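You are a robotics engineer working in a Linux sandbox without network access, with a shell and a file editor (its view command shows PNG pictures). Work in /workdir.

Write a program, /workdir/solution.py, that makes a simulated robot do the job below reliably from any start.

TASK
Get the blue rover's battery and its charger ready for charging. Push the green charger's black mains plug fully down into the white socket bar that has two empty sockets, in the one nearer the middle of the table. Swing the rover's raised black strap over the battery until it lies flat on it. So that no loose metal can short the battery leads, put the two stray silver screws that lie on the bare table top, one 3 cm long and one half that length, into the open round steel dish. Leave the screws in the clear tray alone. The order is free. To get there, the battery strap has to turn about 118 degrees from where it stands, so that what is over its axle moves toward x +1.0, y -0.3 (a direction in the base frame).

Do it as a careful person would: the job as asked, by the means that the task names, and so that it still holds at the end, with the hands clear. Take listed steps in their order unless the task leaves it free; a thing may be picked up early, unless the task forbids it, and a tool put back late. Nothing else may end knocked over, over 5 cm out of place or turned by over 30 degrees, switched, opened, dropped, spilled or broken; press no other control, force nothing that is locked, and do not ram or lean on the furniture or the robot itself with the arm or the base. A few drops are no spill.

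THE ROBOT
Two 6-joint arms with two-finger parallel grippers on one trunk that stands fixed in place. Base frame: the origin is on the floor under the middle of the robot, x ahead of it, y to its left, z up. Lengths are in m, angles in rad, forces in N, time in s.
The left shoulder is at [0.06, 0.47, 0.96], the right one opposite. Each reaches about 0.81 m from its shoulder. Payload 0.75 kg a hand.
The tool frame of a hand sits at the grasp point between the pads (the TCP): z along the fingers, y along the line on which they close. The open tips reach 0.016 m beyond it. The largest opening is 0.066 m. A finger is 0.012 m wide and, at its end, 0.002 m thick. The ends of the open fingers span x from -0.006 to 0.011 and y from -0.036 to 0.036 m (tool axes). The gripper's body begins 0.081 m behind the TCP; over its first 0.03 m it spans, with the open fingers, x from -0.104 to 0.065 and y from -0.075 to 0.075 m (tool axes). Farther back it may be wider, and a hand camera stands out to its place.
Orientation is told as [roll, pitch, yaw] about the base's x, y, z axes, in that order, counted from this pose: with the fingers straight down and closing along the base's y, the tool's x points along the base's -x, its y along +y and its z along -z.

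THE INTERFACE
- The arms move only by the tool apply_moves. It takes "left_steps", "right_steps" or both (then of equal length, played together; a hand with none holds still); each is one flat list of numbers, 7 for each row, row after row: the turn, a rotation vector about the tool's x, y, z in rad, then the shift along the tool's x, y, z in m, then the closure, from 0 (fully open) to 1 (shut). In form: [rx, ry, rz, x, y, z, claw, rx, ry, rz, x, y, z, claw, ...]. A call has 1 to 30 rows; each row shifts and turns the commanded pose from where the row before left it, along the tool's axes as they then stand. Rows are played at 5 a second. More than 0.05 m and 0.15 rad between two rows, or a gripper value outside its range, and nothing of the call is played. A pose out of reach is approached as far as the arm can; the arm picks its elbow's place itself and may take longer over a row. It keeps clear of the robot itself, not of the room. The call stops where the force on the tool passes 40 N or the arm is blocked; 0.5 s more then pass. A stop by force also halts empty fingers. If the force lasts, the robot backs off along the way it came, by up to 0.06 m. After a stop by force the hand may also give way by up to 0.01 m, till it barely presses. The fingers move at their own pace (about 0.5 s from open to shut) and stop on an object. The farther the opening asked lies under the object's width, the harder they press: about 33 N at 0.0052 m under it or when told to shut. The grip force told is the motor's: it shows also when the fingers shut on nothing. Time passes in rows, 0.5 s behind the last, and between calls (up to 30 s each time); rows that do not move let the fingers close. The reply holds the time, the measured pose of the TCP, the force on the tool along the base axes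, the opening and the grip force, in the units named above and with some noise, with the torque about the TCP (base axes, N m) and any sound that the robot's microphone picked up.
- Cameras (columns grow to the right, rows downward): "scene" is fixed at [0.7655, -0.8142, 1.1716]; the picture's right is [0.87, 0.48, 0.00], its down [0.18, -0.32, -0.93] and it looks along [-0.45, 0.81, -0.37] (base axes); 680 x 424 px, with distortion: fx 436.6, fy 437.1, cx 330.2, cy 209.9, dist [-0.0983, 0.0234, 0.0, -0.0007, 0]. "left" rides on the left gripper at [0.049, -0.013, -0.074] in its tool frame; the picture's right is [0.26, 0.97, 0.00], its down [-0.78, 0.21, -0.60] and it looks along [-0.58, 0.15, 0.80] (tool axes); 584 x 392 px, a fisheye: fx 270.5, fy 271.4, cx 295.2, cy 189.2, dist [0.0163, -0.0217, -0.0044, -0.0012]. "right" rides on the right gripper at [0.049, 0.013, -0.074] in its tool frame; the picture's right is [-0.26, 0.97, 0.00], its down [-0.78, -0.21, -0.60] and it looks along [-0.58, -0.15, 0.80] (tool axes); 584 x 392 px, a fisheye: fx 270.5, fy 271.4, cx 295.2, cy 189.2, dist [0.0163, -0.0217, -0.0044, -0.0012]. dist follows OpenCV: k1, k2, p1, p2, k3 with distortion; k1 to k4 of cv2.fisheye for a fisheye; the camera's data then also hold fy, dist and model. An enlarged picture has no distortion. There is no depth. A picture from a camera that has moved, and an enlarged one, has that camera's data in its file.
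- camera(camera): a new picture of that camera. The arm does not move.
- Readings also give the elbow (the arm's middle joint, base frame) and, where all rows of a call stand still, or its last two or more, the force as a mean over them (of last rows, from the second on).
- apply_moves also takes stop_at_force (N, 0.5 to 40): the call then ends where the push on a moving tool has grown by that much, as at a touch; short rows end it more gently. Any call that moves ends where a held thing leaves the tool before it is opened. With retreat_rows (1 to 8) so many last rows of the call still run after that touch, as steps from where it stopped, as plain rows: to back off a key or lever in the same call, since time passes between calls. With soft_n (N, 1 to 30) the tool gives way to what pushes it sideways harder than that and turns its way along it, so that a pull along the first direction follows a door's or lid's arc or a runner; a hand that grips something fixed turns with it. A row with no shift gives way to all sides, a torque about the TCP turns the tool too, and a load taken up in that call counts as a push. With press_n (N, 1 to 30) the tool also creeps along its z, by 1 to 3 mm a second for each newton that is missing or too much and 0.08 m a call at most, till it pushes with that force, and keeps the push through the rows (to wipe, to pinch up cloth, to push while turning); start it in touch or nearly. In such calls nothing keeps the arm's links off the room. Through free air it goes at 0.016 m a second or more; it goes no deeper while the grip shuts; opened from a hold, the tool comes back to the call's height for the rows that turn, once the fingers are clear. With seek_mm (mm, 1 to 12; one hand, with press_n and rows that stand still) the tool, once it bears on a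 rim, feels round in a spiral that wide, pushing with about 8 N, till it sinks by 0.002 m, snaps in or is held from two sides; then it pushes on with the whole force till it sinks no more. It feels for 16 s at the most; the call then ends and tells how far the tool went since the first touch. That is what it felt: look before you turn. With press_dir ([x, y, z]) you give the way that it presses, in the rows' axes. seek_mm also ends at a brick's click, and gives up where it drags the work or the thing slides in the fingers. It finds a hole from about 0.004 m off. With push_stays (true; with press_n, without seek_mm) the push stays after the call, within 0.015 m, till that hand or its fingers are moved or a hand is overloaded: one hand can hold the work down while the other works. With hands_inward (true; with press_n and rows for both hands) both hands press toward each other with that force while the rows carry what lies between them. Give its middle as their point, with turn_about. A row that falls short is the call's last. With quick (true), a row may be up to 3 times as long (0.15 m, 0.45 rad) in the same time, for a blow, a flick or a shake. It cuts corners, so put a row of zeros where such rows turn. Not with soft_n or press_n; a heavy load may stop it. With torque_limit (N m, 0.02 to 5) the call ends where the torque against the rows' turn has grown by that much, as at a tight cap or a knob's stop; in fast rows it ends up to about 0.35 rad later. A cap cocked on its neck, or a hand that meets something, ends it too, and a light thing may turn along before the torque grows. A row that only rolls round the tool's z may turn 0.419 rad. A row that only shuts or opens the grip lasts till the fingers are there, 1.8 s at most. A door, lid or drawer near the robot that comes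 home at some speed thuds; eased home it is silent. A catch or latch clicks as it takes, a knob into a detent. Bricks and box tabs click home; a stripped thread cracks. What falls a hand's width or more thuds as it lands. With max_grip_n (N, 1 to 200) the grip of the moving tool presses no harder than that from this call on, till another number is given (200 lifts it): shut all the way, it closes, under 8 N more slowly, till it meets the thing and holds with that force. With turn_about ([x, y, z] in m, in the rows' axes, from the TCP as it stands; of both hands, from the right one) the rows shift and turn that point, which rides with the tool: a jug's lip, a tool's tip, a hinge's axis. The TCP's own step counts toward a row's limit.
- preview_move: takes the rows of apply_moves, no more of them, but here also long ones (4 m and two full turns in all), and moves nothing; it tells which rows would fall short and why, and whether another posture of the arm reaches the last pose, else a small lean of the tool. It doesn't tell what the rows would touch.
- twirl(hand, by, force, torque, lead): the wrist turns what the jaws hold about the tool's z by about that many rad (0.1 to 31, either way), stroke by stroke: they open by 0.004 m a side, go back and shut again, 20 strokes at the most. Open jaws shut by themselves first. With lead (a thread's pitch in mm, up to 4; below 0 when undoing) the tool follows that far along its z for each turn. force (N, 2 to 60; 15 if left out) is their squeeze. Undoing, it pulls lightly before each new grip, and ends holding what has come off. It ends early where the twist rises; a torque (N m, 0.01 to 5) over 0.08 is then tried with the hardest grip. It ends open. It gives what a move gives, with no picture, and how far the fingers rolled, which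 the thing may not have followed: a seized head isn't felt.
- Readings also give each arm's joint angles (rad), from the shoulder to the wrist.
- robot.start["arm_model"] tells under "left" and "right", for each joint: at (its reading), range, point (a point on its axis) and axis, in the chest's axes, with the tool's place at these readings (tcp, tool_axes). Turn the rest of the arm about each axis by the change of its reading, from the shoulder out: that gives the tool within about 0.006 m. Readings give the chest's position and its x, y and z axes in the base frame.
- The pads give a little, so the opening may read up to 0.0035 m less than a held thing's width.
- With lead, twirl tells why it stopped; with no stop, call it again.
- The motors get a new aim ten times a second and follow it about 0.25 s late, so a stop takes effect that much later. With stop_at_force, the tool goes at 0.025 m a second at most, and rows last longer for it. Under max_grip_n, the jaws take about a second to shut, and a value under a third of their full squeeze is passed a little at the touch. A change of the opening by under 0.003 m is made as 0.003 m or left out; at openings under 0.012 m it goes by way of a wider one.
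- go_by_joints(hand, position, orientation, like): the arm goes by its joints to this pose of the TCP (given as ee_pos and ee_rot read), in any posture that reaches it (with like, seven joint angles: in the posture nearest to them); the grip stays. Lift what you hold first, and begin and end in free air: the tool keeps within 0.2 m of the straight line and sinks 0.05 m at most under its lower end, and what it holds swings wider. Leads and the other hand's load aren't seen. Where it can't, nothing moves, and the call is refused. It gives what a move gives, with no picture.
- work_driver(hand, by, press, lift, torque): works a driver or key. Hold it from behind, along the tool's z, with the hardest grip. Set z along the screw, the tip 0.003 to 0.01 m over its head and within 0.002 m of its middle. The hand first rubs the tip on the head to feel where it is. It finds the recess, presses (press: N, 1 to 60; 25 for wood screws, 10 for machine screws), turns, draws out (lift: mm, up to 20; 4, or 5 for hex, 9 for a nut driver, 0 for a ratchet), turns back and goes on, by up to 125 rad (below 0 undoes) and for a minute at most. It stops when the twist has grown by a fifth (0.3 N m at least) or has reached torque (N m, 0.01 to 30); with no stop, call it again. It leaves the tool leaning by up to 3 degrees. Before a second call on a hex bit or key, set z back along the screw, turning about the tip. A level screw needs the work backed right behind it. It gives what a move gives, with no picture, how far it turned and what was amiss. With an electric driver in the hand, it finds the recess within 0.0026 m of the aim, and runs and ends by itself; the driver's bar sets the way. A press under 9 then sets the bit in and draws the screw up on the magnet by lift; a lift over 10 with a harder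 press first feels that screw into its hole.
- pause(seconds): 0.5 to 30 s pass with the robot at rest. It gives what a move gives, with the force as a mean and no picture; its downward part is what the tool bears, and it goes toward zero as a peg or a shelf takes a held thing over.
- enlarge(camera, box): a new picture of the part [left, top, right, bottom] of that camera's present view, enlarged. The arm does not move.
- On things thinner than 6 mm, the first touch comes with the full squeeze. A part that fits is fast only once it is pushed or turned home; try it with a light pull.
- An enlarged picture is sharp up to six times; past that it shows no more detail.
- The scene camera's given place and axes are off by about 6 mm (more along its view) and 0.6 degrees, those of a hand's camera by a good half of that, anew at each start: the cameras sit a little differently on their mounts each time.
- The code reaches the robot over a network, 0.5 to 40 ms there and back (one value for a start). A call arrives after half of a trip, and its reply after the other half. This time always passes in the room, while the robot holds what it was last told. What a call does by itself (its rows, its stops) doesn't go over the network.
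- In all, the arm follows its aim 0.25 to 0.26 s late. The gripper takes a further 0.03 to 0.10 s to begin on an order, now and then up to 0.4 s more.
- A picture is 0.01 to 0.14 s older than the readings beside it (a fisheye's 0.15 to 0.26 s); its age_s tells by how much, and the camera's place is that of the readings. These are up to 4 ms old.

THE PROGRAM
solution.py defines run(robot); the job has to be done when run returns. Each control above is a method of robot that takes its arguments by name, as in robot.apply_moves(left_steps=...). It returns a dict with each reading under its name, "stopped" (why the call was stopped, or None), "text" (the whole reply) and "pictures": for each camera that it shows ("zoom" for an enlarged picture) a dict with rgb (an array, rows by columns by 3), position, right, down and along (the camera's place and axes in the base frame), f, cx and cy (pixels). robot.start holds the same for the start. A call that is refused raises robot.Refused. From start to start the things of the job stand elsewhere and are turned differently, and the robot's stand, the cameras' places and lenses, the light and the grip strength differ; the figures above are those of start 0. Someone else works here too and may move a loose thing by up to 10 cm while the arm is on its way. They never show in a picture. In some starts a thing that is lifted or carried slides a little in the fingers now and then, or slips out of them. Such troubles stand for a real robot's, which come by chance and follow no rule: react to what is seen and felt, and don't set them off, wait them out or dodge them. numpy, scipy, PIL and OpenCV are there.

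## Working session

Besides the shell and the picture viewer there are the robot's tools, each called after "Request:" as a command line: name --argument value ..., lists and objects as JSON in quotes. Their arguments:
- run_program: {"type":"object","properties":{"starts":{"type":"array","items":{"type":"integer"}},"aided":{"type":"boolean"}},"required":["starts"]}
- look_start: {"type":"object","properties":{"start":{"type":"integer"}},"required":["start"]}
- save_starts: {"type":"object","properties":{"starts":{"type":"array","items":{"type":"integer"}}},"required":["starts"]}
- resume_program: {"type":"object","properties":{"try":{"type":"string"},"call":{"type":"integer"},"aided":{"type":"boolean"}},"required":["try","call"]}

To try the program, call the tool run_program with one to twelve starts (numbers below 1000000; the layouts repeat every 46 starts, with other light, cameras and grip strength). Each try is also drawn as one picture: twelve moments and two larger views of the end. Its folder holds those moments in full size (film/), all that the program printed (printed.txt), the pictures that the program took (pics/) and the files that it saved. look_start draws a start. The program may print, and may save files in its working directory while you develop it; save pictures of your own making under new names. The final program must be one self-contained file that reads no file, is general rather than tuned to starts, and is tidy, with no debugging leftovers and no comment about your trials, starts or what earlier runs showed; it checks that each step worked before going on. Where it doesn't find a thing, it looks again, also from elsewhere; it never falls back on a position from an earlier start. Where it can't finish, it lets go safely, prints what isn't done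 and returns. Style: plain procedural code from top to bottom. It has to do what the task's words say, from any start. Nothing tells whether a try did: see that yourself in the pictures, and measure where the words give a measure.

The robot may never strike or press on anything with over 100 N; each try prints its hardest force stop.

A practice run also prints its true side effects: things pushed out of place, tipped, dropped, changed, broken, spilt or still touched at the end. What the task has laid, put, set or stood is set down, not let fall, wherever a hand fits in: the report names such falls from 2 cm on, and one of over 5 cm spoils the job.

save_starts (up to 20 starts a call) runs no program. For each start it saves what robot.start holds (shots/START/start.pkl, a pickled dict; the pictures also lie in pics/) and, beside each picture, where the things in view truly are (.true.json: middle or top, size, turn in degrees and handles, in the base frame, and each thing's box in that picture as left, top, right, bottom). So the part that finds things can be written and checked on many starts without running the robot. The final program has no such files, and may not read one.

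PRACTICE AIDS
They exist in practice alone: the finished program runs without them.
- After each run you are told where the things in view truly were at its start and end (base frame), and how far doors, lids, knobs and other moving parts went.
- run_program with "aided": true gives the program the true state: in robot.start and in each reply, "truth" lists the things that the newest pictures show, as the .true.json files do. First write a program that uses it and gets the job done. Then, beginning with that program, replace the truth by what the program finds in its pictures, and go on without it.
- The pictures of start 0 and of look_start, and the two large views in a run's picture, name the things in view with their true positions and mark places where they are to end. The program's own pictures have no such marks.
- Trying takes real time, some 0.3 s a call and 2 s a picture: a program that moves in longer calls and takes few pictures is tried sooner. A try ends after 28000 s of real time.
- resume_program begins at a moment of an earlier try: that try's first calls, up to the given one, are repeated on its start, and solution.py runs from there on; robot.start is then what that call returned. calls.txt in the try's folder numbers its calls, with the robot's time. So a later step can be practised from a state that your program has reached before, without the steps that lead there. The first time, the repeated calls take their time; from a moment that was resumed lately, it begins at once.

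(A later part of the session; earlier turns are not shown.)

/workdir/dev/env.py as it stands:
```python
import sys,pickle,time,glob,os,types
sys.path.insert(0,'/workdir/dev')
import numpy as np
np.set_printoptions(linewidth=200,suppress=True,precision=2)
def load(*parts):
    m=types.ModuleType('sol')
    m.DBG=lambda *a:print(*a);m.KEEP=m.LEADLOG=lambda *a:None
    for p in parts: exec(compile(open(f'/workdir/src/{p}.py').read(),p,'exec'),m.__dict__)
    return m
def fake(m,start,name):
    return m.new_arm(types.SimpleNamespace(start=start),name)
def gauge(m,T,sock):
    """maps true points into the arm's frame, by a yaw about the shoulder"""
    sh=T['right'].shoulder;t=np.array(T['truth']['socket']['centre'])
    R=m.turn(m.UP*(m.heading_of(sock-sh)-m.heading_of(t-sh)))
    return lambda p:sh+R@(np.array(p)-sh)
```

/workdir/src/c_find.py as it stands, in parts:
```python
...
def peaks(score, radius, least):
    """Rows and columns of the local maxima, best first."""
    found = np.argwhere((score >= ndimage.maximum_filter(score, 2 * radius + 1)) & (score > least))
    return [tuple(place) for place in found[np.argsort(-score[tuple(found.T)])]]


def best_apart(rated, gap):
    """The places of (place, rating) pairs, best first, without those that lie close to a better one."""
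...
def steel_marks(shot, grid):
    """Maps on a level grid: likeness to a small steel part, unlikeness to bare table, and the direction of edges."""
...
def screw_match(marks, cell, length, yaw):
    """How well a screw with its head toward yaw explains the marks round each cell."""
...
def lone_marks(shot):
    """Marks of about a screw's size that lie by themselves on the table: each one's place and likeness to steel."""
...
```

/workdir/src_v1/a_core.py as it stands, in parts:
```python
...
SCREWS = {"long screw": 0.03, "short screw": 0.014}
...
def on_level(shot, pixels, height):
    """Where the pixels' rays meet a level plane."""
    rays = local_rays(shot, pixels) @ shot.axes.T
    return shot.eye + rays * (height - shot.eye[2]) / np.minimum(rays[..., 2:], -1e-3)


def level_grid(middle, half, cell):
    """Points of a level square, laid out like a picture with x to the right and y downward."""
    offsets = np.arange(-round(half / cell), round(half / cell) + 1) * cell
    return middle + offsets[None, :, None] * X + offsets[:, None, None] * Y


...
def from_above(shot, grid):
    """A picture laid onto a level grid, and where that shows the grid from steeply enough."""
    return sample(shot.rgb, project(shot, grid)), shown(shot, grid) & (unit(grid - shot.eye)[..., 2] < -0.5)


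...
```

```bash
cd /workdir && cat src/d_strap.py src/e_plug.py
```

```text
# ---------------------------------------------------------------- getting to know the bench

# Places to look at: x, y, height, the hand's twist and its sideways lean.
LEFT_TOUR = [(0.40, 0.10, 0.78, 0.3, 0.0), (0.55, 0.08, 0.78, -0.5, -0.2), (0.55, 0.20, 0.84, 1.0, 0.25),
             (0.55, 0.32, 0.84, 1.5, -0.2), (0.42, 0.34, 0.84, 0.5, 0.3), (0.45, 0.28, 0.88, -0.6, -0.3),
             (0.62, 0.28, 0.85, -1.1, 0.2), (0.58, 0.50, 0.84, 0.0, -0.25), (0.50, 0.27, 0.84, 0.3, 0.0)]
RIGHT_TOUR = [(0.42, -0.10, 0.74, 0.0, 0.25), (0.42, -0.26, 0.74, -1.0, -0.2), (0.42, -0.42, 0.74, 0.2, 0.3),
              (0.56, -0.42, 0.74, 1.2, -0.25), (0.70, -0.42, 0.74, 0.3, 0.2), (0.70, -0.26, 0.74, -0.7, 0.0),
              (0.56, -0.26, 0.74, -1.3, 0.3), (0.56, -0.10, 0.74, 0.0, -0.3), (0.70, -0.10, 0.74, 0.7, 0.2),
              (0.66, 0.04, 0.74, 0.0, 0.0), (0.52, 0.04, 0.74, 1.0, 0.2)]
# Twists and sideways leans from which to look at one place.
AROUND = [(0.0, 0.0), (0.5, 0.45), (-0.5, -0.45)]


def tour(arm, places, twist_sign=1, enlarged=False):
    """Pictures of these places in turn."""
    shots, lean = [], LOOKING_BACK if enlarged else UPRIGHT
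    for *point, twist, sideways in places:
        goal = stance(arm, np.array(point), 0.29, twist * twist_sign, sideways * twist_sign, lean)
        if goal is not None:
            travel(arm, *goal)
            shots.append(zoom(arm, np.array(point), 0.145) if enlarged else look(arm))
    return shots


def circle(point):
    """A short tour round one place."""
    return [(*point[:2], TABLE, twist, 0.7 * sideways) for twist, sideways in AROUND]


def calibrated_tour(arm, places):
    """Tours the bench until the arm is calibrated, and returns the pictures."""
    shots = []
    for twist_sign in (1, -1):
        shots += tour(arm, places, twist_sign)
        if calibrate(arm, shots, np.mean(places, axis=0)[:3] + UP * 0.01):
            return [place_camera(arm, shot) for shot in shots]
    raise Trouble(f"the {arm.name} hand's pictures do not fit together")


def close_looks(arm, point, radius, distance, angles=AROUND, lean=UPRIGHT):
    """Enlarged pictures of a place from several sides."""
    shots = []
    for twist, sideways in angles:
        goal = (stance(arm, point, distance, twist, sideways, lean)
                or stance(arm, point, distance + 0.06, twist, sideways, lean))
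        if goal is not None:
            travel(arm, *goal)
            shots.append(zoom(arm, point, radius))
    return shots


def within_reach(arm, point):
    return 0.25 < np.linalg.norm((point - arm.shoulder)[:2]) < FARTHEST


def let_go(arm):
    """Opens the fingers enough to free what they hold, and wide once they are up."""
    if arm.closure == 1 and opening(arm) > 0.0005:
        set_fingers(arm, opening(arm) + 0.012)
    rise(arm)
    if arm.closure > 0:
        set_fingers(arm, FULL_OPENING)


def park(arm):
    """Takes the hand aside, clear of the bench's things and of the other arm."""
    let_go(arm)
    tip, rot = forward(arm, arm.aim)
    swing(arm, tip + way_back(rot) * max(0.93 - tip[2], 0.0), rot)
    travel(arm, np.array([0.33, -0.45 * arm.side, 1.03]), FINGERS_DOWN)


# ---------------------------------------------------------------- the strap

def upright_enough(arm, points, yaw):
    """The most upright hand at this yaw that reaches all these points."""
    for lean in np.arange(0.25, 0.9, 0.05):
        rot = leaning(arm, points[0], yaw, lean)
        if all(reachable(arm, point, rot) for point in points):
            return rot
    raise Trouble("the strap is out of reach")


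def push_strap(arm, hinge, across, depth):
    """Comes down behind the strap, sweeps it over with the fingertips and presses it flat. Tells how low they got."""
    behind = hinge - across * 0.052 + UP * 0.033
    arc = [hinge + 0.033 * (across * np.cos(angle) + UP * np.sin(angle)) for angle in np.radians([90, 65, 40, 20])]
    pressed = hinge + across * 0.033 - UP * depth
    rot = upright_enough(arm, [behind, behind + UP * 0.06, pressed, pressed + UP * 0.07], heading_of(across))
    centred = -rot @ PAD_MIDDLE
    travel(arm, behind + centred + UP * 0.06, rot)
    set_fingers(arm, 0.006)
    settle(arm, 0.002)
    lowered = glide(arm, behind + centred, step=0.015)
    if lowered and all(glide(arm, point + centred, step=0.008, free=False) for point in arc):
        glide(arm, pressed + centred, step=0.004, free=False, rest=3)
    height = pose(arm)[0][2] - hinge[2]
    glide(arm, pose(arm)[0] * [1, 1, 0] + UP * (hinge[2] + 0.065), step=0.015)
    set_fingers(arm, FULL_OPENING)
    return height


def strap_is_flat(arm, hinge, across):
    """True if, seen from all sides, no green of the label shows where the flat strap lies."""
    band = (hinge + np.linspace(0.012, 0.04, 15)[:, None, None] * across
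            + np.linspace(-0.004, 0.004, 5)[:, None] * np.cross(UP, across))
    shots = close_looks(arm, hinge + across * 0.025, 0.06, 0.24)
    green = [np.mean(is_green(sample(shot.rgb, project(shot, band)))) for shot in shots]
    KEEP('strap', shots, hinge, across)
    DBG('strap green', np.array(green))
    return len(shots) > 1 and max(green) < 0.1


def fold_strap(arm):
    """Finds the strap's hinge from the battery's label and pushes the strap over, till it is seen to lie flat."""
    shots = calibrated_tour(arm, LEFT_TOUR)
    for attempt in range(4):
        battery = find_battery(shots, np.mean(LEFT_TOUR, axis=0))
        if battery is not None:
            label = lifted_into_focus(shots, battery[0] + battery[1] * LABEL_WHITE / 2, 0.018)
            level_arm(arm, shots, label, BATTERY_TOP)
            seam, lengthwise = find_battery(shots, battery[0]) or battery
            across = np.cross(lengthwise, UP)
            hinge = seam + lengthwise * HINGE_ALONG + across * HINGE_ACROSS
            height = push_strap(arm, hinge, across, 0.008 + 0.003 * attempt)
            DBG('strap height', height)
            if strap_is_flat(arm, hinge, across) and height < 0.011:
                return
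        shots = tour(arm, LEFT_TOUR, (-1) ** (attempt + 1))
    raise Trouble("the battery was not found" if battery is None else "the strap does not lie flat")


# ---------------------------------------------------------------- the plug

PLUG_LIFT, PLUG_ALOFT = 0.036, 0.085


def measure_socket(shots, guess):
    """The middle of the socket near a place and the direction of its row of holes, if two pictures show it."""
    found = [(shot.eye, *pair) for shot in shots for pair in find_sockets(shot, guess, 0.035, 0.0002)[:1]]
    if len(found) < 2:
        return None
    eyes, centres, rows = np.swapaxes(found, 0, 1)
    return SimpleNamespace(centre=meeting_point(eyes, centres), row=unit(np.sign(rows @ rows[0]) @ rows))


def locate_socket(arm, shots):
    """Finds the bar's two empty sockets and measures the one that is nearer the table's middle."""
    for twist_sign in (-1, 1, -1):
        seen = np.array([centre for shot in shots
                         for centre, _ in find_sockets(shot, np.array([0.45, -0.3]), 0.28, 0.0008)])
        agreed = [centre for centre in seen if np.sum(np.linalg.norm(seen - centre, axis=1) < 0.015) >= 2]
        paired = [centre for centre in agreed if np.any(np.abs(np.linalg.norm(seen - centre, axis=1) - 0.1) < 0.04)]
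        DBG('sockets', len(seen), len(agreed), len(paired))
        if paired:
            guess = max(paired, key=lambda centre: centre[1])
            close = close_looks(arm, guess, 0.04, 0.19)
            socket = measure_socket(close, guess)
            if socket is not None:
                level_arm(arm, shots + close, socket.centre, SOCKET_FACE)
                return measure_socket(close, guess) or socket
        shots += tour(arm, RIGHT_TOUR, twist_sign, enlarged=True)
    raise Trouble("the socket was not found")


def locate_plug(arm, shots, socket, middle, half):
    """Has a close look at what may be the plug in these pictures."""
    on_bench = [place for place in plug_candidates(shots, middle, half)
                if within_reach(arm, place) and place[0] > socket.centre[0] - 0.05]
    for guess in on_bench[:5]:
        close = close_looks(arm, guess, 0.055, 0.22)
        plug = find_plug(close, guess) if len(close) > 1 else None
        if plug is not None and 0.006 < np.linalg.norm(plug.centre - guess) < 0.04:
            plug = find_plug(close, plug.centre)
        if plug is not None and plug.support > 0.7 and TABLE + 0.008 < plug.centre[2] < SOCKET_FACE + 0.042:
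            return plug
    return None


def seated_pose(socket):
    """The plug's centre and axes when it is fully home, with its cord toward the table, where it has slack."""
    return socket.centre + UP * 0.012, turn(UP * heading_of(socket.row * np.sign(socket.row[1])))


def hand_for(hold, centre, rot):
    """The hand's pose that brings the held plug to this pose."""
    hand = rot @ hold.rot.T
    return centre - hand @ hold.centre, hand


def plan_plug(arm, plug, seat):
    """The best way to take the plug: the hand's pose, and the plug's place in the hand."""
    plans = []
    for flip, pitch, roll in product((0, np.pi), np.arange(-8, 9) * 0.1, np.arange(-3, 4) * 0.08):
        in_hand = (turn(X * pitch) @ turn(UP * flip) @ FINGERS_DOWN @ turn(UP * np.pi / 2)).T
        hold = SimpleNamespace(centre=PAD_MIDDLE - UP * 0.004, rot=in_hand)
        grasp, plugged = hand_for(hold, plug.centre, plug.rot @ turn(Y * roll)), hand_for(hold, *seat)
        leans = np.arccos(np.clip([-grasp[1][2, 2], -plugged[1][2, 2]], -1, 1))
        if leans.max() < 0.85 and all(reachable(arm, tip + UP * up, rot)
                                      for tip, rot in (grasp, plugged) for up in (-0.005, 0.06)):
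            first, last = inverse(arm, *grasp)[5], inverse(arm, *plugged)[5]
            cost = leans @ [1, 1.5] + 3 * abs(roll) + 0.2 * abs(last - first - 0.3) + 0.1 * (abs(first) + abs(last))
            plans.append((cost, grasp, hold))
    if not plans:
        raise Trouble("the plug lies where it cannot be taken")
    return min(plans, key=lambda plan: plan[0])[1:]


def refit_plug(shot, centre, rot, spread):
    plug = fit_plug(shot.eye[None], outline_rays(shot, centre), centre, rot, np.array(spread))
    KEEP('refit', shot, centre, plug)
    DBG('refit', ((plug.centre - centre) @ rot * 1000).round(1), np.degrees(turn_vector(rot.T @ plug.rot)).round(1), plug.support)
    return plug


def plug_in_hand(arm, hold, play):
    """Measures how the plug sits between the fingers; play is how far it may have swivelled there."""
    tip, rot = pose(arm)
    shot = zoom(arm, tip + rot @ hold.centre, 0.042)
    tip, rot = shot.hand
    plug = refit_plug(shot, tip + rot @ hold.centre, rot @ hold.rot, [0.0005, 0.003, 0.003, play, 0.01, 0.01])
    return hold if plug.support < 0.3 else SimpleNamespace(centre=rot.T @ (plug.centre - tip), rot=rot.T @ plug.rot)


def holds_plug(arm):
    return arm.closure == 1 and 0.03 < opening(arm) < 0.04


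def take_plug(arm, plug, tip, rot):
    """Grips the plug at this pose of the hand, after a last look at it."""
    travel(arm, tip - rot[:, 2] * 0.05, rot)
    settle(arm)
    again = refit_plug(zoom(arm, plug.centre, 0.05), plug.centre, plug.rot, [0.002] * 3 + [0.02] * 3)
    if again.support < 0.6 or np.linalg.norm(again.centre - plug.centre) > 0.006:
        raise Trouble("the plug was not where it had been seen")
    set_fingers(arm, 0.05)
    if not glide(arm, tip + again.centre - plug.centre, step=0.01):
        raise Trouble("the way to the plug was blocked")
    settle(arm)
    set_fingers(arm, 0.0)
    if not holds_plug(arm):
        raise Trouble("the plug was not gripped")


def carry_plug(arm, tip, rot, step, **options):
    glide(arm, tip, rot, step=step, **options)
    if not holds_plug(arm):
        raise Trouble("the plug slipped from the fingers")


def push_down(arm, tip, most):
    """Pushes down ever harder, till the hand sinks no more under this force. Tells how far it stayed above its goal.

    The soft arm strays outward as it pushes, so its aim leans inward.
    """
    inward = -along(outward(arm, tip))
    for depth in np.arange(0.002, 0.025, 0.0015):
        before = (pose(arm)[0] - tip)[2]
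        free = glide(arm, tip - UP * depth + inward * 0.3 * (depth + 0.003), step=0.002, free=False)
        STATE(arm, 'push %.1f %s' % ((pose(arm)[0] - tip)[2] * 1000, arm.heard))
        left = (pose(arm)[0] - tip)[2]
        if not free or before - left < 0.0008 and np.linalg.norm(arm.reply[arm.name + "_wrist_force"]) > most:
            break
    glide(arm, tip + UP * left, step=0.004, free=False)
    return left


def find_holes(arm, hold, seat):
    """Lowers the pins onto the holes, a little elsewhere each time, till they sink in. Tells the hand's goal."""
    shifts_mm = [(0, 0), (0, 0), (0, 1.5), (0, -1.5), (1.3, 0), (-1.3, 0), (0, 3), (0, -3)]
    for attempt, (across, lengthwise) in enumerate(shifts_mm):
        tip, rot = hand_for(hold, *seat)
        carry_plug(arm, tip + UP * PLUG_LIFT, rot, 0.012)
        hold = plug_in_hand(arm, hold, 0.1 if attempt else 0.05)
        tip, rot = hand_for(hold, *seat)
        tip = tip + seat[1] @ [across, lengthwise, 0] * 0.001
        carry_plug(arm, tip + UP * (PIN_LENGTH + 0.003), rot, 0.004)
        settle(arm, 0.0006)
        STATE(arm, 'above')
        carry_plug(arm, tip + UP * 0.009, rot, 0.002, free=False, rest=1)
        STATE(arm, 'in %.1f' % ((pose(arm)[0] - tip)[2] * 1000))
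        if (pose(arm)[0] - tip)[2] < 0.0155:
            return tip
    raise Trouble("the pins did not find the holes")


def insert_plug(arm, hold, seat, jammed):
    """Brings the plug in nose first, so that its cord trails behind, and pushes it into the socket.

    In a long turn to the left the cord passes under the plug. That turn is made high up, where the cord hangs
    below the pins, and near the charger, where it is slack. The same way frees a cord that has jammed the plug.
    """
    tip, rot = hand_for(hold, *seat)
    carry_plug(arm, forward(arm, arm.aim)[0] * [1, 1, 0] + UP * (tip[2] + PLUG_LIFT), None, 0.008)
    if jammed or arm.aim[5] - inverse(arm, tip, rot)[5] > 1.9:
        aloft = tip + UP * PLUG_ALOFT + seat[1] @ [0.08, -0.09, 0]
        DBG('aloft')
        carry_plug(arm, aloft, None, 0.015)
        carry_plug(arm, aloft, rot, 0.02)
    carry_plug(arm, tip + UP * PLUG_LIFT + seat[1] @ [0.04, -0.1, 0], rot, 0.02)
    push_down(arm, find_holes(arm, hold, seat), 28)


def press_plug(arm, socket):
    """Pushes on the plug's back with the fingertips, where it cannot cock as in the grip. True once it has snapped home."""
    rot = leaning(arm, socket.centre, 0.0)
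    for shift, most in ((0.0, 33), (0.004, 37), (-0.004, 40)):
        back = socket.centre + UP * 0.024 + np.cross(UP, socket.row) * shift - rot @ PAD_MIDDLE
        travel(arm, back + UP * 0.02, rot)
        set_fingers(arm, 0.012)
        settle(arm)
        left = push_down(arm, back, most)
        if left < -0.006:
            return False
        if "snap" in arm.heard and left < 0.003:
            return True
    return False


def plug_once(arm, plug, socket):
    """One go at the plug. If it does not go in, it is laid back."""
    seat = seated_pose(socket)
    in_socket = np.linalg.norm(plug.centre - seat[0]) < 0.008
    if in_socket and press_plug(arm, socket):
        return
    let_go(arm)
    grasp, hold = plan_plug(arm, plug, seat)
    DBG('plug grasp', inverse(arm, *grasp).round(2), inverse(arm, *hand_for(hold, *seat)).round(2))
    take_plug(arm, plug, *grasp)
    arm.heard = ""
    try:
        insert_plug(arm, hold, seat, jammed=in_socket)
    except Trouble:
        if holds_plug(arm):
            travel(arm, *grasp)
        raise
    let_go(arm)
    if not press_plug(arm, socket):
        raise Trouble("the plug did not go fully home")


def plug_in(arm, shots, socket):
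    """Plugs the charger in, looking for the plug afresh after each go that failed."""
    middle, half = np.array([0.53, -0.23, TABLE]), 0.22
    for attempt in range(7):
        plug = locate_plug(arm, shots, socket, middle, half)
        try:
            if plug is None:
                raise Trouble("the plug was not found")
            return plug_once(arm, plug, socket)
        except Trouble as trouble:
            DBG('TROUBLE', trouble)
            reason, last_place = trouble, pose(arm)[0]
        finally:
            let_go(arm)
        if plug is None:
            middle, half = np.array([0.53, -0.23, TABLE]), 0.27
            shots = tour(arm, RIGHT_TOUR, (-1) ** attempt)
        else:
            socket = measure_socket(close_looks(arm, socket.centre, 0.04, 0.19), socket.centre) or socket
            middle, half = last_place, 0.15
            shots = tour(arm, circle(middle))
    raise reason
```

```bash
cd /workdir && cat src/f_screw.py src/z_main.py; cat dev/wrap.py; cat dev/t40.py; cat dev/t34.py
```

```text
# ---------------------------------------------------------------- the screws

def locate_dish(arm, shots, middle):
    """The centre of the dish's rim, from these pictures or else from new ones."""
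    for twist_sign in (1, -1, 1):
        dish = find_dish(shots, middle, 0.21)
        if dish is not None:
            return dish
        shots = tour(arm, RIGHT_TOUR, twist_sign)
    raise Trouble("the dish was not found")


def search_tour(socket, number):
    """Places all over the table beside the socket bar. Each tour has them a little elsewhere."""
    shift = ((0, 0), (0.03, -0.065), (-0.03, 0.04), (0.05, 0.065))[number % 4]
    cells = [(column, row) for column in range(3) for row in range(5)[::(-1) ** (column + 1)]]
    return [(*socket.centre[:2] + shift + (0.06 + 0.12 * column, 0.13 * row - 0.19), TABLE,
             0.7 * ((column + row) % 3 - 1), 0.15 * (-1) ** (column + row)) for column, row in cells]


def worth_a_look(arm, candidates, dish, dismissed):
    """The candidates within reach and outside the dish, first those that close looks have dismissed least often."""
    places = [place for place in candidates
              if within_reach(arm, place) and np.linalg.norm((place - dish)[:2]) > DISH_RADIUS - 0.004]
    return sorted(places, key=lambda place: sum(np.linalg.norm(place - other) < 0.01 for other in dismissed))


def locate_screw(arm, candidates, wanted, dismissed):
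    """Has a close look at one candidate after the other, till one is a screw that is still wanted."""
    while candidates:
        place = candidates.pop(0)
        shots = close_looks(arm, place, 0.042, 0.19, lean=LOOKING_BACK)
        screw = find_screw(shots, place, 0.014) if len(shots) > 1 else None
        if screw is not None and screw.name in wanted and glints(shots, screw):
            return screw
        dismissed.append(place)
    return None


def high_edges(socket, dish):
    """Points along the upper edges of the socket bar, the seated plug and the dish, which the fingers have to miss."""
    steps = np.linspace(-1, 1, 73)[:, None]
    middle_line = socket.centre + socket.row * SOCKET_BAR_HALF[0] * steps
    sides = [middle_line + np.cross(UP, socket.row) * SOCKET_BAR_HALF[1] * side for side in (-1, 1)]
    centre, rot = seated_pose(socket)
    plug = centre + UP * PLUG_HALF[2] - rot[:, 1] * 0.025 * (1 + steps)
    return np.vstack(sides + [plug] + [dish + DISH_RADIUS * along(np.pi * step) for step in steps[:, 0]])


def finger_overlap(tip, rot, width, points):
    """How deep the points reach into the wedge of the fingers at this opening."""
    x, y, z = ((points - tip) @ rot - PAD_MIDDLE).T
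    return np.max(np.min([0.008 - 0.3 * z - np.abs(x), width / 2 + 0.004 - 0.45 * z - np.abs(y), -z], axis=0))


def plan_screw(arm, screw, edges, bias):
    """The hand's pose and opening for a screw: as upright as the arm's reach and the things around allow.

    Both fingertips have to get down to the table, so the line on which they close stays nearly level.
    Where the hand must lean, that line lies askew to the screw, which turns as the fingers shut.
    A screw too short for that is taken by its ends. The pads take in the head, as they can ride up on a bare shank.
    """
    length = SCREWS[screw.name]
    pinched = screw.centre + along(screw.yaw) * (length / 2 - 0.007)
    skews = [(skew, 0.4 * abs(skew - bias) + 0.5 * skew ** 2)
             for skew in np.arange(-10, 11) * 0.1 if abs(skew) < 35 * length]
    skews += [(np.pi / 2, 0.45 - bias)] if length < 0.02 else []
    pitches, rolls, plans = np.arange(-15, 9) * 0.05, np.arange(-3, 4) * 0.08, []
    for (skew, doubt), pitch, roll, flip in product(skews, pitches, rolls, (0, np.pi)):
        rot = turn(UP * (screw.yaw + skew + flip)) @ turn(Y * pitch) @ turn(X * roll) @ FINGERS_DOWN
        low_corner = PAD_MIDDLE + X * np.clip(-0.014 * rot[2, 0], -0.0035, 0.0035)
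        tip = pinched - rot @ (low_corner - UP * 0.002)
        width = SCREW_OPENING + min(0.01 * abs(np.tan(skew)), length - 0.003)
        cost = (doubt + abs(pitch) + pitch ** 2 + 1.5 * abs(roll) + 20 * roll ** 2
                + 250 * max(finger_overlap(tip, rot, width, edges), 0) + 0.1 * rot[:, 0] @ along(outward(arm, tip)))
        plans.append((cost, tip, rot, width))
    for _, tip, rot, width in sorted(plans, key=lambda plan: plan[0]):
        if all(reachable(arm, point, rot) for point in (tip, tip + way_back(rot) * 0.09)):
            DBG('grasp', 'skew %d pitch %d roll %d' % tuple(np.degrees([wrapped(heading_of(rot[:, 1]) - screw.yaw + np.pi / 2, np.pi), *np.arcsin(rot[2, :2])])), 'over', finger_overlap(tip, rot, width, edges), inverse(arm, tip, rot).round(2))
            return tip, rot, width
    raise Trouble(f"the {screw.name} lies out of reach")


def touch_table(arm, tip):
    """Lowers the fingertips in small steps, till they stay behind their aim because they are on the table."""
    rot = forward(arm, arm.aim)[1]
    way = -UP - 0.15 * along(outward(arm, tip))
    corners = PAD_MIDDLE + [[x, y * (opening(arm) / 2 + 0.002), 0] for x in (-0.0055, 0.0055) for y in (-1, 1)]
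    tip = tip * [1, 1, 0] + UP * (TABLE - np.min(corners @ rot[2]))
    firm = 0.015 * np.sum((tip - arm.shoulder)[:2] ** 2)
    glide(arm, tip - way * 0.017, step=0.008)
    settle(arm, tries=3)
    for clearance in (0.012, 0.008, 0.005):
        glide(arm, tip - way * clearance, step=0.003)
        STATE(arm, 'over screw')
    for depth in np.arange(-0.002, 0.0141, 0.002):
        before = (pose(arm)[0] - tip)[2]
        free = glide(arm, tip + way * depth, step=0.003, free=False)
        height = (pose(arm)[0] - tip)[2]
        STATE(arm, 'touch %.1f' % (height * 1000))
        if not free or before - height < 0.0007 and firm - depth < height < 0.003:
            break
    if height > 0.0055:
        raise Trouble("the fingertips did not get down to the table")


def take_screw(arm, screw, tip, rot, width):
    """Sets the fingertips on the table on either side of the screw, after a last look at it, and shuts them."""
    travel(arm, tip + way_back(rot) * 0.045, rot)
    settle(arm, 0.002)
    again = find_screw([zoom(arm, screw.centre, 0.032)], screw.centre, 0.008)
    if again is None or again.name != screw.name or abs(wrapped(again.yaw - screw.yaw, np.pi)) > 0.3:
        raise Trouble(f"the {screw.name} was not where it had been seen")
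    tip = tip + (again.centre - screw.centre) / 2
    set_fingers(arm, width)
    touch_table(arm, tip)
    SCENE(arm, tip, screw.name)
    arm.closure = 1.0
    sinking = width / 2 * abs(rot[2, 1])
    glide(arm, forward(arm, arm.aim)[0] - UP * sinking, step=0.001, free=False, rest=4, max_grip_n=14)
    STATE(arm, 'soft')
    set_fingers(arm, 0.0, max_grip_n=200)
    STATE(arm, 'shut %.1f' % ((pose(arm)[0] - tip)[2] * 1000))
    SCENE(arm, tip, screw.name)
    glide(arm, pose(arm)[0] + UP * 0.006, step=0.003, free=False)
    glide(arm, tip + way_back(rot) * 0.042, step=0.006)
    STATE(arm, 'lifted')
    if not holds_screw(arm):
        raise Trouble(f"the {screw.name} was not gripped")


def holds_screw(arm):
    return arm.closure == 1 and 0.0007 < opening(arm) < 0.017


def carry_screw(arm, tip, rot, step):
    for pace in (1, 0.5):
        free = swing(arm, tip, rot, step * pace)
        if not holds_screw(arm):
            raise Trouble("a screw slipped from the fingers")
        if free:
            return


def pose_in_dish(arm, dish, aside):
    """The most upright pose of the hand low in the dish, so far aside from its middle."""
    out = outward(arm, dish)
    for lean in np.arange(0, 0.8, 0.05):
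        rot = leaning(arm, dish, out, lean)
        tip = dish * [1, 1, 0] + along(out + np.pi / 2) * aside + UP * (DISH_FLOOR + 0.009) - rot @ PAD_MIDDLE
        if reachable(arm, tip, rot) and reachable(arm, tip + UP * 0.035, rot):
            return tip, rot
    raise Trouble("the dish stands out of reach")


def put_in_dish(arm, dish, aside):
    """Carries the held screw over the dish, makes sure of the dish, and lets the screw go just over its floor."""
    for _ in range(3):
        tip, rot = pose_in_dish(arm, dish, aside)
        carry_screw(arm, tip + UP * 0.028, rot, 0.015)
        shot = look(arm)
        KEEP('overdish', shot, dish)
        if find_dish([shot], dish, 0.006, least=0.35) is not None:
            carry_screw(arm, tip, rot, 0.005)
            STATE(arm, 'in dish')
            set_fingers(arm, opening(arm) + 0.009)
            glide(arm, tip + UP * 0.028, step=0.008)
            return
        dish = find_dish([shot], dish, 0.12)
        if dish is None:
            break
    raise Trouble("the dish was not where it had been seen")


def move_screw(arm, screw, socket, dish, aside, bias):
    """One go at a screw, which is laid back if the dish is gone. Tells where it last was, and if it was carried."""
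    carried = False
    try:
        tip, rot, width = plan_screw(arm, screw, high_edges(socket, dish), bias)
        take_screw(arm, screw, tip, rot, width)
        carried = True
        put_in_dish(arm, dish, aside)
    except Trouble as trouble:
        DBG('TROUBLE', trouble)
        if holds_screw(arm):
            swing(arm, tip + UP * 0.04, rot, 0.015)
            glide(arm, tip + UP * 0.004, step=0.005, free=False)
    last_place = pose(arm)[0] if carried else screw.centre
    let_go(arm)
    return last_place, carried


def look_into_dish(arm, dish):
    """Where the dish stands now, and how much of its floor is covered."""
    shots = close_looks(arm, dish - UP * 0.008, 0.06, 0.2, AROUND[:2])
    seen = find_dish(shots, dish, 0.015, least=0.55)
    if seen is None:
        seen = locate_dish(arm, tour(arm, circle(dish)), dish)
        shots = close_looks(arm, seen - UP * 0.008, 0.06, 0.2, AROUND[:2])
    KEEP('indish', shots, seen)
    DBG('filled', filled_area(shots, seen) * 1e6)
    return seen, filled_area(shots, seen)


def clear_screws(arm, socket):
    """Searches the table for the screws and moves one after the other, till both show in the dish."""
    wanted, candidates, dismissed, dish = set(SCREWS), [], [], np.array([0.58, -0.24, DISH_RIM])
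    tours = failures = covered = 0
    while wanted and failures < 12:
        screw = locate_screw(arm, candidates, wanted, dismissed)
        if screw is None:
            if tours == 6:
                break
            shots = tour(arm, search_tour(socket, tours), (-1) ** tours, enlarged=True)
            dish = locate_dish(arm, shots, dish)
            candidates = worth_a_look(arm, screw_candidates(shots), dish, dismissed)[:7]
            KEEP('tiles', shots, dish)
            tours += 1
            continue
        aside = 0.008 if len(wanted) == 2 else -0.008
        last_place, carried = move_screw(arm, screw, socket, dish, aside, (0, 0, 0.4, -0.4)[failures % 4])
        if carried:
            before, (dish, covered) = covered, look_into_dish(arm, dish)
            if covered > before + SCREW_AREA:
                wanted.remove(screw.name)
                continue
        failures += 1
        shots = tour(arm, circle(last_place), enlarged=True)
        nearby = worth_a_look(arm, screw_candidates(shots), dish, dismissed)[:4] + [screw.centre]
        candidates = sorted(nearby, key=lambda place: np.linalg.norm(place - last_place)) + candidates
    if wanted:
        raise Trouble(" and ".join(f"the {name}" for name in sorted(wanted)) + " did not show in the dish")


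# ---------------------------------------------------------------- the job

def survey(arm):
    """Calibrates the arm over its half of the bench. Returns the pictures and the socket."""
    shots = calibrated_tour(arm, RIGHT_TOUR)
    socket = locate_socket(arm, shots)
    KEEP('tour', shots, arm, socket)
    return shots, socket


def do(arm, name, step, *arguments):
    """Carries out one step of the job and returns its result, or else prints that it is not done."""
    try:
        return step(arm, *arguments)
    except Exception as trouble:
        print(f"Not done: {name} ({trouble}).")
        return None


def run(robot):
    left, right = new_arm(robot, "left"), new_arm(robot, "right")
    do(right, "taking the right hand aside", park)
    do(left, "folding the battery strap down", fold_strap)
    do(left, "taking the left hand aside", park)
    surveyed = do(right, "plugging the charger in and putting the screws into the dish", survey)
    if surveyed is not None:
        shots, socket = surveyed
        do(right, "plugging the charger in", plug_in, shots, socket)
        do(right, "putting the screws into the dish", clear_screws, socket)
    do(right, "taking the right hand aside", park)


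_inner_run = run
_KEPT = []
_LOUD = ('TROUBLE',)
def DBG(*a):
    line = ' '.join(str(np.round(v, 4) if isinstance(v, (np.ndarray, float, np.floating)) else v) for v in a)
    open('dbg.txt', 'a').write('%d %s\n' % (len(CALLS), line))
    if a[0] in _LOUD: print(len(CALLS), line)
def STATE(arm, tag):
    tip, rot = pose(arm)
    DBG(tag, 'tip', (tip * 1000).round(1), 'err', ((tip - forward(arm, arm.aim)[0]) * 1000).round(1), 'F', arm.reply[arm.name + '_wrist_force'], 'w', opening(arm), arm.reply['stopped'])
def SCENE(arm, point, name):
    if 'truth' not in arm.robot.start: return
    p = arm.robot.start['pictures']['scene']
    l = (point - p['position']) @ picture_axes(p)
    u, v = l[:2] / l[2] * p['f'] + [p['cx'], p['cy']]
    v = min(v - 15, 380)
    arm.robot.enlarge(camera='scene', box=[int(u - 60), int(v - 40), int(u + 60), int(v + 40)])
    t = TRUTH.get(name)
    if t: DBG('   true', name, t['centre'], t['yaw'], t['tilt'])
def KEEP(tag, *a):
    import copy
    def strip(v):
        if isinstance(v, SimpleNamespace) and hasattr(v, 'robot'):
            return SimpleNamespace(**{k: copy.deepcopy(x) for k, x in vars(v).items() if k not in ('robot', 'reply')})
        return v
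    _KEPT.append((tag, len(CALLS), *map(strip, a)))
_LEAD = []
def LEADLOG(arm, driven, free):
    _LEAD.append((arm.name, len(CALLS), arm.aim.copy(), arm.heading.copy(), driven.copy(), lead(arm, arm.aim), joints(arm), arm.offset.copy(), free))
def run(robot):
    import pickle
    np.set_printoptions(suppress=True, linewidth=200)
    log = []
    class Tap:
        start = robot.start
        Refused = robot.Refused
        truth = {t['name']: t for t in robot.start.get('truth', [])}
        def __getattr__(self, name):
            def call(**k):
                r = getattr(robot, name)(**k)
                for t in r.get('truth', []) or []: Tap.truth[t['name']] = t
                log.append((name, k, {a: b for a, b in r.items() if a != 'pictures'}))
                return r
            return call
    global CALLS, TRUTH
    CALLS = log
    TRUTH = Tap.truth
    try:
        _inner_run(Tap())
    finally:
        pickle.dump((robot.start, log, Tap.truth, _KEPT, _LEAD), open('calls.pkl', 'wb'))
from env import *
import cv2
from scipy import ndimage
m=load('a_core','b_calib','c_find'); m.DBG=lambda *a:None
def cands(shots):
    cell=0.001
    middles=np.array([m.on_level(s,np.array(s.rgb.shape[1::-1])/2,m.TABLE+0.002) for s in shots]).round(3)
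    low=middles.min(axis=0)
    size=np.round((middles.max(axis=0)-low)[1::-1]/cell).astype(int)+341
    total,count=np.zeros((4,*size),np.float32),np.zeros(size,np.float32)
    for s,mid in zip(shots,middles):
        grid=m.level_grid(mid,0.17,cell/2)
        seen=cv2.erode(np.uint8(m.from_above(s,grid)[1]),np.ones((9,9)))[::2,::2]
        marks=np.array([cv2.GaussianBlur(k,(3,3),0)[::2,::2] for k in m.steel_marks(s,grid)])
        c,r=np.round((mid-low)[:2]/cell).astype(int)
        total[:,r:r+341,c:c+341]+=marks*seen; count[r:r+341,c:c+341]+=seen
    marks=total/np.maximum(count,1); marks[1][count==0]=1
    score=np.max([m.screw_match(marks,cell,L,yaw) for L in m.SCREWS.values() for yaw in np.arange(24)*np.pi/12],axis=0)
    score=score*np.where(count>1,1,0.7)
    return [(low+np.array([c-170,r-170,0])*cell,score[r,c]) for r,c in m.peaks(score,15,0.1)]
for f in sorted(glob.glob('tl/'+(sys.argv[1] if len(sys.argv)>1 else '')+'*.pkl')):
    for o in pickle.load(open(f,'rb')):
        t=time.time()
        c=[(p,s) for p,s in cands(o['shots']) if 0.25<np.linalg.norm((p-o['arm'].shoulder)[:2])<0.76 and np.linalg.norm((p-o['dish'])[:2])>0.0405]
        line=f"{o['run']} {o['n']} n={len(c)}"
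        used=[]
        for n,p in o['screws'].items():
            d=[np.linalg.norm((q-p)[:2]) for q,_ in c]; k=int(np.argmin(d))
            line+=f" | {n[0]} "+(f"rank {k} r{c[k][1]:.2f}" if d[k]<0.016 else 'MISSED')
            used.append(k)
        line+=' | best false %.2f'%max([q[1] for k,q in enumerate(c) if k not in used]+[0])+' %.0fs'%(time.time()-t)
        print(line,flush=True)
from env import *
m=load('a_core','b_calib','c_find'); m.DBG=lambda *a:None
for f in sorted(glob.glob('tl/'+(sys.argv[1] if len(sys.argv)>1 else '')+'*.pkl')):
    for o in pickle.load(open(f,'rb')):
        t=time.time()
        views=[m.lone_marks(s) for s in o['shots']]
        rated=[(place,sum(max([0]+[l*np.exp(-(np.linalg.norm(other-place)/0.005)**2) for other,l in view]) for view in views)) for view in views for place,l in view if l>0.05]
        c=m.best_apart(rated,0.018)
        rate=lambda p:[r for q,r in rated if q is p][0]
        line=f"{o['run']} {o['n']} n={len(c)}"
        used=[]
        for n,p in o['screws'].items():
            d=[np.linalg.norm((q-p)[:2]) for q in c]; k=int(np.argmin(d))
            seen=sum(m.from_above(s,p[None,None])[1].all() for s in o['shots'])
            hits=sum(any(np.linalg.norm((q-p)[:2])<0.016 and l>0.05 for q,l in v) for v in views)
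            line+=f" | {n[0]} "+(f"rank {k} r{rate(c[k]):.2f}" if d[k]<0.016 else 'MISSED')+f" {hits}/{seen}"
            used.append(k)
        line+=' | best false %.2f'%max([rate(q) for k,q in enumerate(c) if k not in used]+[0])+' %.0fs'%(time.time()-t)
        print(line,flush=True)
```

```bash
cd /workdir/dev && ls tl && nproc && cat > t41.py <<'EOF'
from env import *
import cv2
m=load('a_core','b_calib','c_find'); m.DBG=lambda *a:None
def mosaic(shots):
    cell=0.001
    middles=np.array([m.on_level(s,np.array(s.rgb.shape[1::-1])/2,m.TABLE+0.002) for s in shots]).round(3)
    low=middles.min(axis=0)
    size=np.round((middles.max(axis=0)-low)[1::-1]/cell).astype(int)+341
    total,count=np.zeros((4,*size),np.float32),np.zeros(size,np.float32)
    for s,mid in zip(shots,middles):
        grid=m.level_grid(mid,0.17,cell/2)
        seen=cv2.erode(np.uint8(m.from_above(s,grid)[1]),np.ones((9,9)))[::2,::2]
        marks=np.array([cv2.GaussianBlur(k,(3,3),0)[::2,::2] for k in m.steel_marks(s,grid)])
        c,r=np.round((mid-low)[:2]/cell).astype(int)
        total[:,r:r+341,c:c+341]+=marks*seen; count[r:r+341,c:c+341]+=seen
    marks=total/np.maximum(count,1); marks[1][count==0]=1
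    score=np.max([m.screw_match(marks,cell,L,yaw) for L in m.SCREWS.values() for yaw in np.arange(24)*np.pi/12],axis=0)
    return [(low+np.array([c-170,r-170,0])*cell,score[r,c],count[r,c]) for r,c in m.peaks(score,10,0.05)]
out=[]
f=sys.argv[1]
for o in pickle.load(open(f,'rb')):
    shots=o['shots']
    out.append(dict(run=o['run'],n=o['n'],screws=o['screws'],dish=o['dish'],sh=o['arm'].shoulder,lone=[m.lone_marks(s) for s in shots],mos=mosaic(shots)))
pickle.dump(out,open('cmb/'+f.split('/')[-1],'wb'))
EOF
mkdir -p cmb; time (ls tl/*.pkl | xargs -P 4 -n 1 python3 t41.py); ls cmb
```

```text
022_start2.pkl
022_start28.pkl
022_start3.pkl
022_start4.pkl
022_start6.pkl
022_start9.pkl
023_start11.pkl
023_start13.pkl
023_start14.pkl
023_start16.pkl
023_start17.pkl
023_start19.pkl
024_start20.pkl
024_start21.pkl
024_start22.pkl
024_start23.pkl
024_start25.pkl
024_start26.pkl
024_start27.pkl
024_start29.pkl
027_start30.pkl
027_start37.pkl
027_start39.pkl
030_start0.pkl
030_start24.pkl
030_start29.pkl
030_start37.pkl
030_start39.pkl
2
022_start2.pkl
022_start28.pkl
022_start3.pkl
022_start4.pkl
022_start6.pkl
022_start9.pkl
023_start11.pkl
023_start13.pkl
023_start14.pkl
023_start16.pkl
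023_start17.pkl
023_start19.pkl
024_start20.pkl
024_start21.pkl
024_start22.pkl
024_start23.pkl
024_start25.pkl
024_start26.pkl
024_start27.pkl
024_start29.pkl
027_start30.pkl
027_start37.pkl
027_start39.pkl
030_start0.pkl
030_start24.pkl
030_start29.pkl
030_start37.pkl
030_start39.pkl
real	4m8.162s
user	7m12.220s
sys	0m41.897s
```

```bash
cd /workdir/dev && cat > t42.py <<'EOF'
from env import *
m=load('a_core','b_calib','c_find'); m.DBG=lambda *a:None
D=[o for f in sorted(glob.glob('cmb/*.pkl')) for o in pickle.load(open(f,'rb'))]
def lone(o,place):
    return sum(max([0]+[l*np.exp(-(np.linalg.norm(q-place)/0.005)**2) for q,l in v]) for v in o['lone'])
def mos(o,place):
    return max([0]+[s*(1 if c>1 else .7) for q,s,c in o['mos'] if np.linalg.norm((q-place)[:2])<0.008])
for o in D:
    P=[p for v in o['lone'] for p,l in v if l>0.05]+[p for p,s,c in o['mos'] if s>0.1]
    P=[p for p in P if 0.25<np.linalg.norm((p-o['sh'])[:2])<0.76 and np.linalg.norm((p-o['dish'])[:2])>0.0405]
    o['P']=P; o['L']=np.array([lone(o,p) for p in P]); o['M']=np.array([mos(o,p) for p in P])
def ranks(o,r):
    c=m.best_apart(list(zip(o['P'],r)),0.018)
    out=[]
    for n,p in o['screws'].items():
        d=[np.linalg.norm((q-p)[:2]) for q in c]
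        ks=[k for k in range(len(c)) if d[k]<0.016]
        out.append(ks[0] if ks else 99)
    return out
F={'L':lambda o:o['L'],'M':lambda o:o['M'],'L+2M':lambda o:o['L']+2*o['M'],'L+5M':lambda o:o['L']+5*o['M'],'L+10M':lambda o:o['L']+10*o['M'],'sqrtL+3M':lambda o:np.sqrt(o['L'])+3*o['M'],'(L+.3)*M':lambda o:(o['L']+.3)*o['M']}
print(list(F))
tot={k:[] for k in F}
for o in D:
    rs={k:ranks(o,f(o)) for k,f in F.items()}
    for k in F: tot[k].append(max(rs[k]+[0]))
    print(o['run'],o['n'],*rs.values())
for k in F: print(k,np.mean(np.minimum(tot[k],20)),np.sum(np.array(tot[k])>6))
EOF
python3 t42.py
```

```text
['L', 'M', 'L+2M', 'L+5M', 'L+10M', 'sqrtL+3M', '(L+.3)*M']
022_start2 163 [1, 0] [1, 0] [1, 0] [1, 0] [1, 0] [1, 0] [1, 0]
022_start28 176 [1, 0] [0, 1] [0, 1] [0, 1] [0, 1] [0, 1] [0, 1]
022_start3 182 [1, 0] [1, 0] [1, 0] [1, 0] [1, 0] [1, 0] [1, 0]
022_start4 217 [1, 0] [1, 0] [1, 0] [1, 0] [1, 0] [1, 0] [1, 0]
022_start6 215 [1, 0] [4, 0] [1, 0] [1, 0] [3, 0] [1, 0] [1, 0]
022_start9 171 [0, 1] [0, 1] [0, 1] [0, 1] [0, 1] [0, 1] [0, 1]
023_start11 198 [1, 0] [0, 1] [1, 0] [1, 0] [1, 0] [1, 0] [1, 0]
023_start13 207 [0, 1] [0, 1] [0, 1] [0, 1] [0, 1] [0, 1] [0, 1]
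023_start14 208 [0, 1] [0, 4] [0, 1] [0, 1] [0, 1] [0, 1] [0, 1]
023_start16 191 [1, 0] [0, 1] [1, 0] [1, 0] [0, 1] [0, 1] [1, 0]
023_start17 196 [1, 0] [0, 1] [1, 0] [1, 0] [1, 0] [1, 0] [1, 0]
023_start19 179 [1, 0] [1, 0] [1, 0] [1, 0] [1, 0] [1, 0] [1, 0]
024_start20 184 [1, 0] [0, 6] [0, 1] [0, 1] [0, 2] [0, 1] [0, 1]
024_start21 275 [1, 0] [0, 1] [1, 0] [1, 0] [1, 0] [1, 0] [1, 0]
024_start22 191 [1, 0] [0, 1] [1, 0] [1, 0] [0, 1] [1, 0] [1, 0]
024_start23 183 [0, 1] [2, 0] [1, 0] [1, 0] [1, 0] [1, 0] [1, 0]
024_start25 190 [1, 0] [2, 0] [1, 0] [1, 0] [1, 0] [1, 0] [1, 0]
024_start26 186 [1, 0] [0, 2] [0, 1] [0, 1] [0, 1] [0, 1] [0, 1]
024_start27 194 [0, 1] [0, 1] [0, 1] [0, 1] [0, 1] [0, 1] [0, 1]
024_start29 201 [0, 4] [2, 26] [0, 5] [0, 14] [0, 18] [0, 4] [0, 2]
027_start30 221 [2, 0] [1, 0] [1, 0] [1, 0] [1, 0] [1, 0] [1, 0]
027_start37 199 [0, 78] [1, 37] [0, 42] [0, 39] [0, 38] [0, 44] [0, 41]
027_start37 324 [3] [19] [2] [9] [11] [1] [0]
027_start39 516 [1, 0] [1, 0] [1, 0] [1, 0] [1, 0] [1, 0] [1, 0]
030_start0 206 [0, 1] [0, 3] [0, 1] [0, 1] [0, 1] [0, 1] [0, 1]
030_start24 196 [1, 0] [0, 1] [1, 0] [0, 1] [0, 1] [0, 1] [1, 0]
030_start29 216 [0, 1] [1, 14] [0, 1] [0, 1] [0, 2] [0, 1] [0, 1]
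030_start37 204 [0, 9] [0, 6] [0, 2] [0, 2] [0, 3] [0, 2] [0, 2]
030_start37 349 [8] [6] [5] [6] [6] [2] [3]
030_start39 227 [1, 0] [1, 0] [1, 0] [1, 0] [1, 0] [1, 0] [1, 0]
L 2.3333333333333335 3
M 4.166666666666667 4
L+2M 1.9666666666666666 1
L+5M 2.533333333333333 3
L+10M 2.9 3
sqrtL+3M 1.8 1
(L+.3)*M 1.7333333333333334 1
```

```bash
cd /workdir/dev && cat > t43.py <<'EOF'
from env import *
m=load('a_core','b_calib','c_find'); m.DBG=lambda *a:None
D=[o for f in sorted(glob.glob('cmb/*.pkl')) for o in pickle.load(open(f,'rb'))]
def near(v,P,r):
    if not v: return np.zeros(len(P))
    Q=np.array([q for q,_ in v]); l=np.array([l for _,l in v])
    return np.maximum((l*np.exp(-(np.linalg.norm(P[:,None]-Q,axis=-1)/r)**2)).max(axis=1),0)
for o in D:
    sh=[(p,s*(1 if c>1 else .7)) for p,s,c in o['mos'] if s>0.05]
    P=[p for p,l in sum(o['lone'],sh) if l>0.05]
    P=np.array([p for p in P if 0.25<np.linalg.norm((p-o['sh'])[:2])<0.76 and np.linalg.norm((p-o['dish'])[:2])>0.0405])
    o['P']=P; o['L']=sum(near(v,P,0.005) for v in o['lone']); o['M']=near(sh,P,0.01); o['M2']=near(sh,P,0.015)
def ranks(o,r):
    c=m.best_apart(list(zip(o['P'],r)),0.018)
    out=[]
    for n,p in o['screws'].items():
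        d=[np.linalg.norm((q-p)[:2]) for q in c]
        ks=[k for k in range(len(c)) if d[k]<0.016]
        out.append((ks[0] if ks else 99))
    return out
F={'L':lambda o:o['L'],'a':lambda o:(o['L']+.3)*o['M'],'b':lambda o:(o['L']+.3)*(o['M']+.05),'c':lambda o:(o['L']+.15)*(o['M']+.05),'d':lambda o:(o['L']+.2)*(o['M2']+.03),'e':lambda o:(o['L']+.1)*(o['M']+.02)}
print(list(F))
tot={k:[] for k in F}
for o in D:
    rs={k:ranks(o,f(o)) for k,f in F.items()}
    for k in F: tot[k].append(max(rs[k]+[0]))
    if max(max(r) for r in rs.values())>1: print(o['run'],o['n'],*rs.values())
for k in F: print(k,np.mean(np.minimum(tot[k],20)),np.sum(np.array(tot[k])>6))
EOF
python3 t43.py
```

```text
['L', 'a', 'b', 'c', 'd', 'e']
024_start29 201 [0, 4] [0, 4] [0, 2] [0, 2] [0, 2] [0, 2]
027_start30 221 [2, 0] [1, 0] [1, 0] [1, 0] [1, 0] [1, 0]
027_start37 199 [0, 87] [0, 41] [0, 42] [0, 43] [0, 43] [0, 43]
027_start37 324 [3] [0] [0] [0] [0] [0]
030_start37 204 [0, 9] [0, 2] [0, 2] [0, 2] [0, 2] [0, 2]
030_start37 349 [8] [7] [6] [5] [3] [5]
L 2.3333333333333335 3
a 1.9333333333333333 2
b 1.8333333333333333 1
c 1.8 1
d 1.7333333333333334 1
e 1.8 1
```

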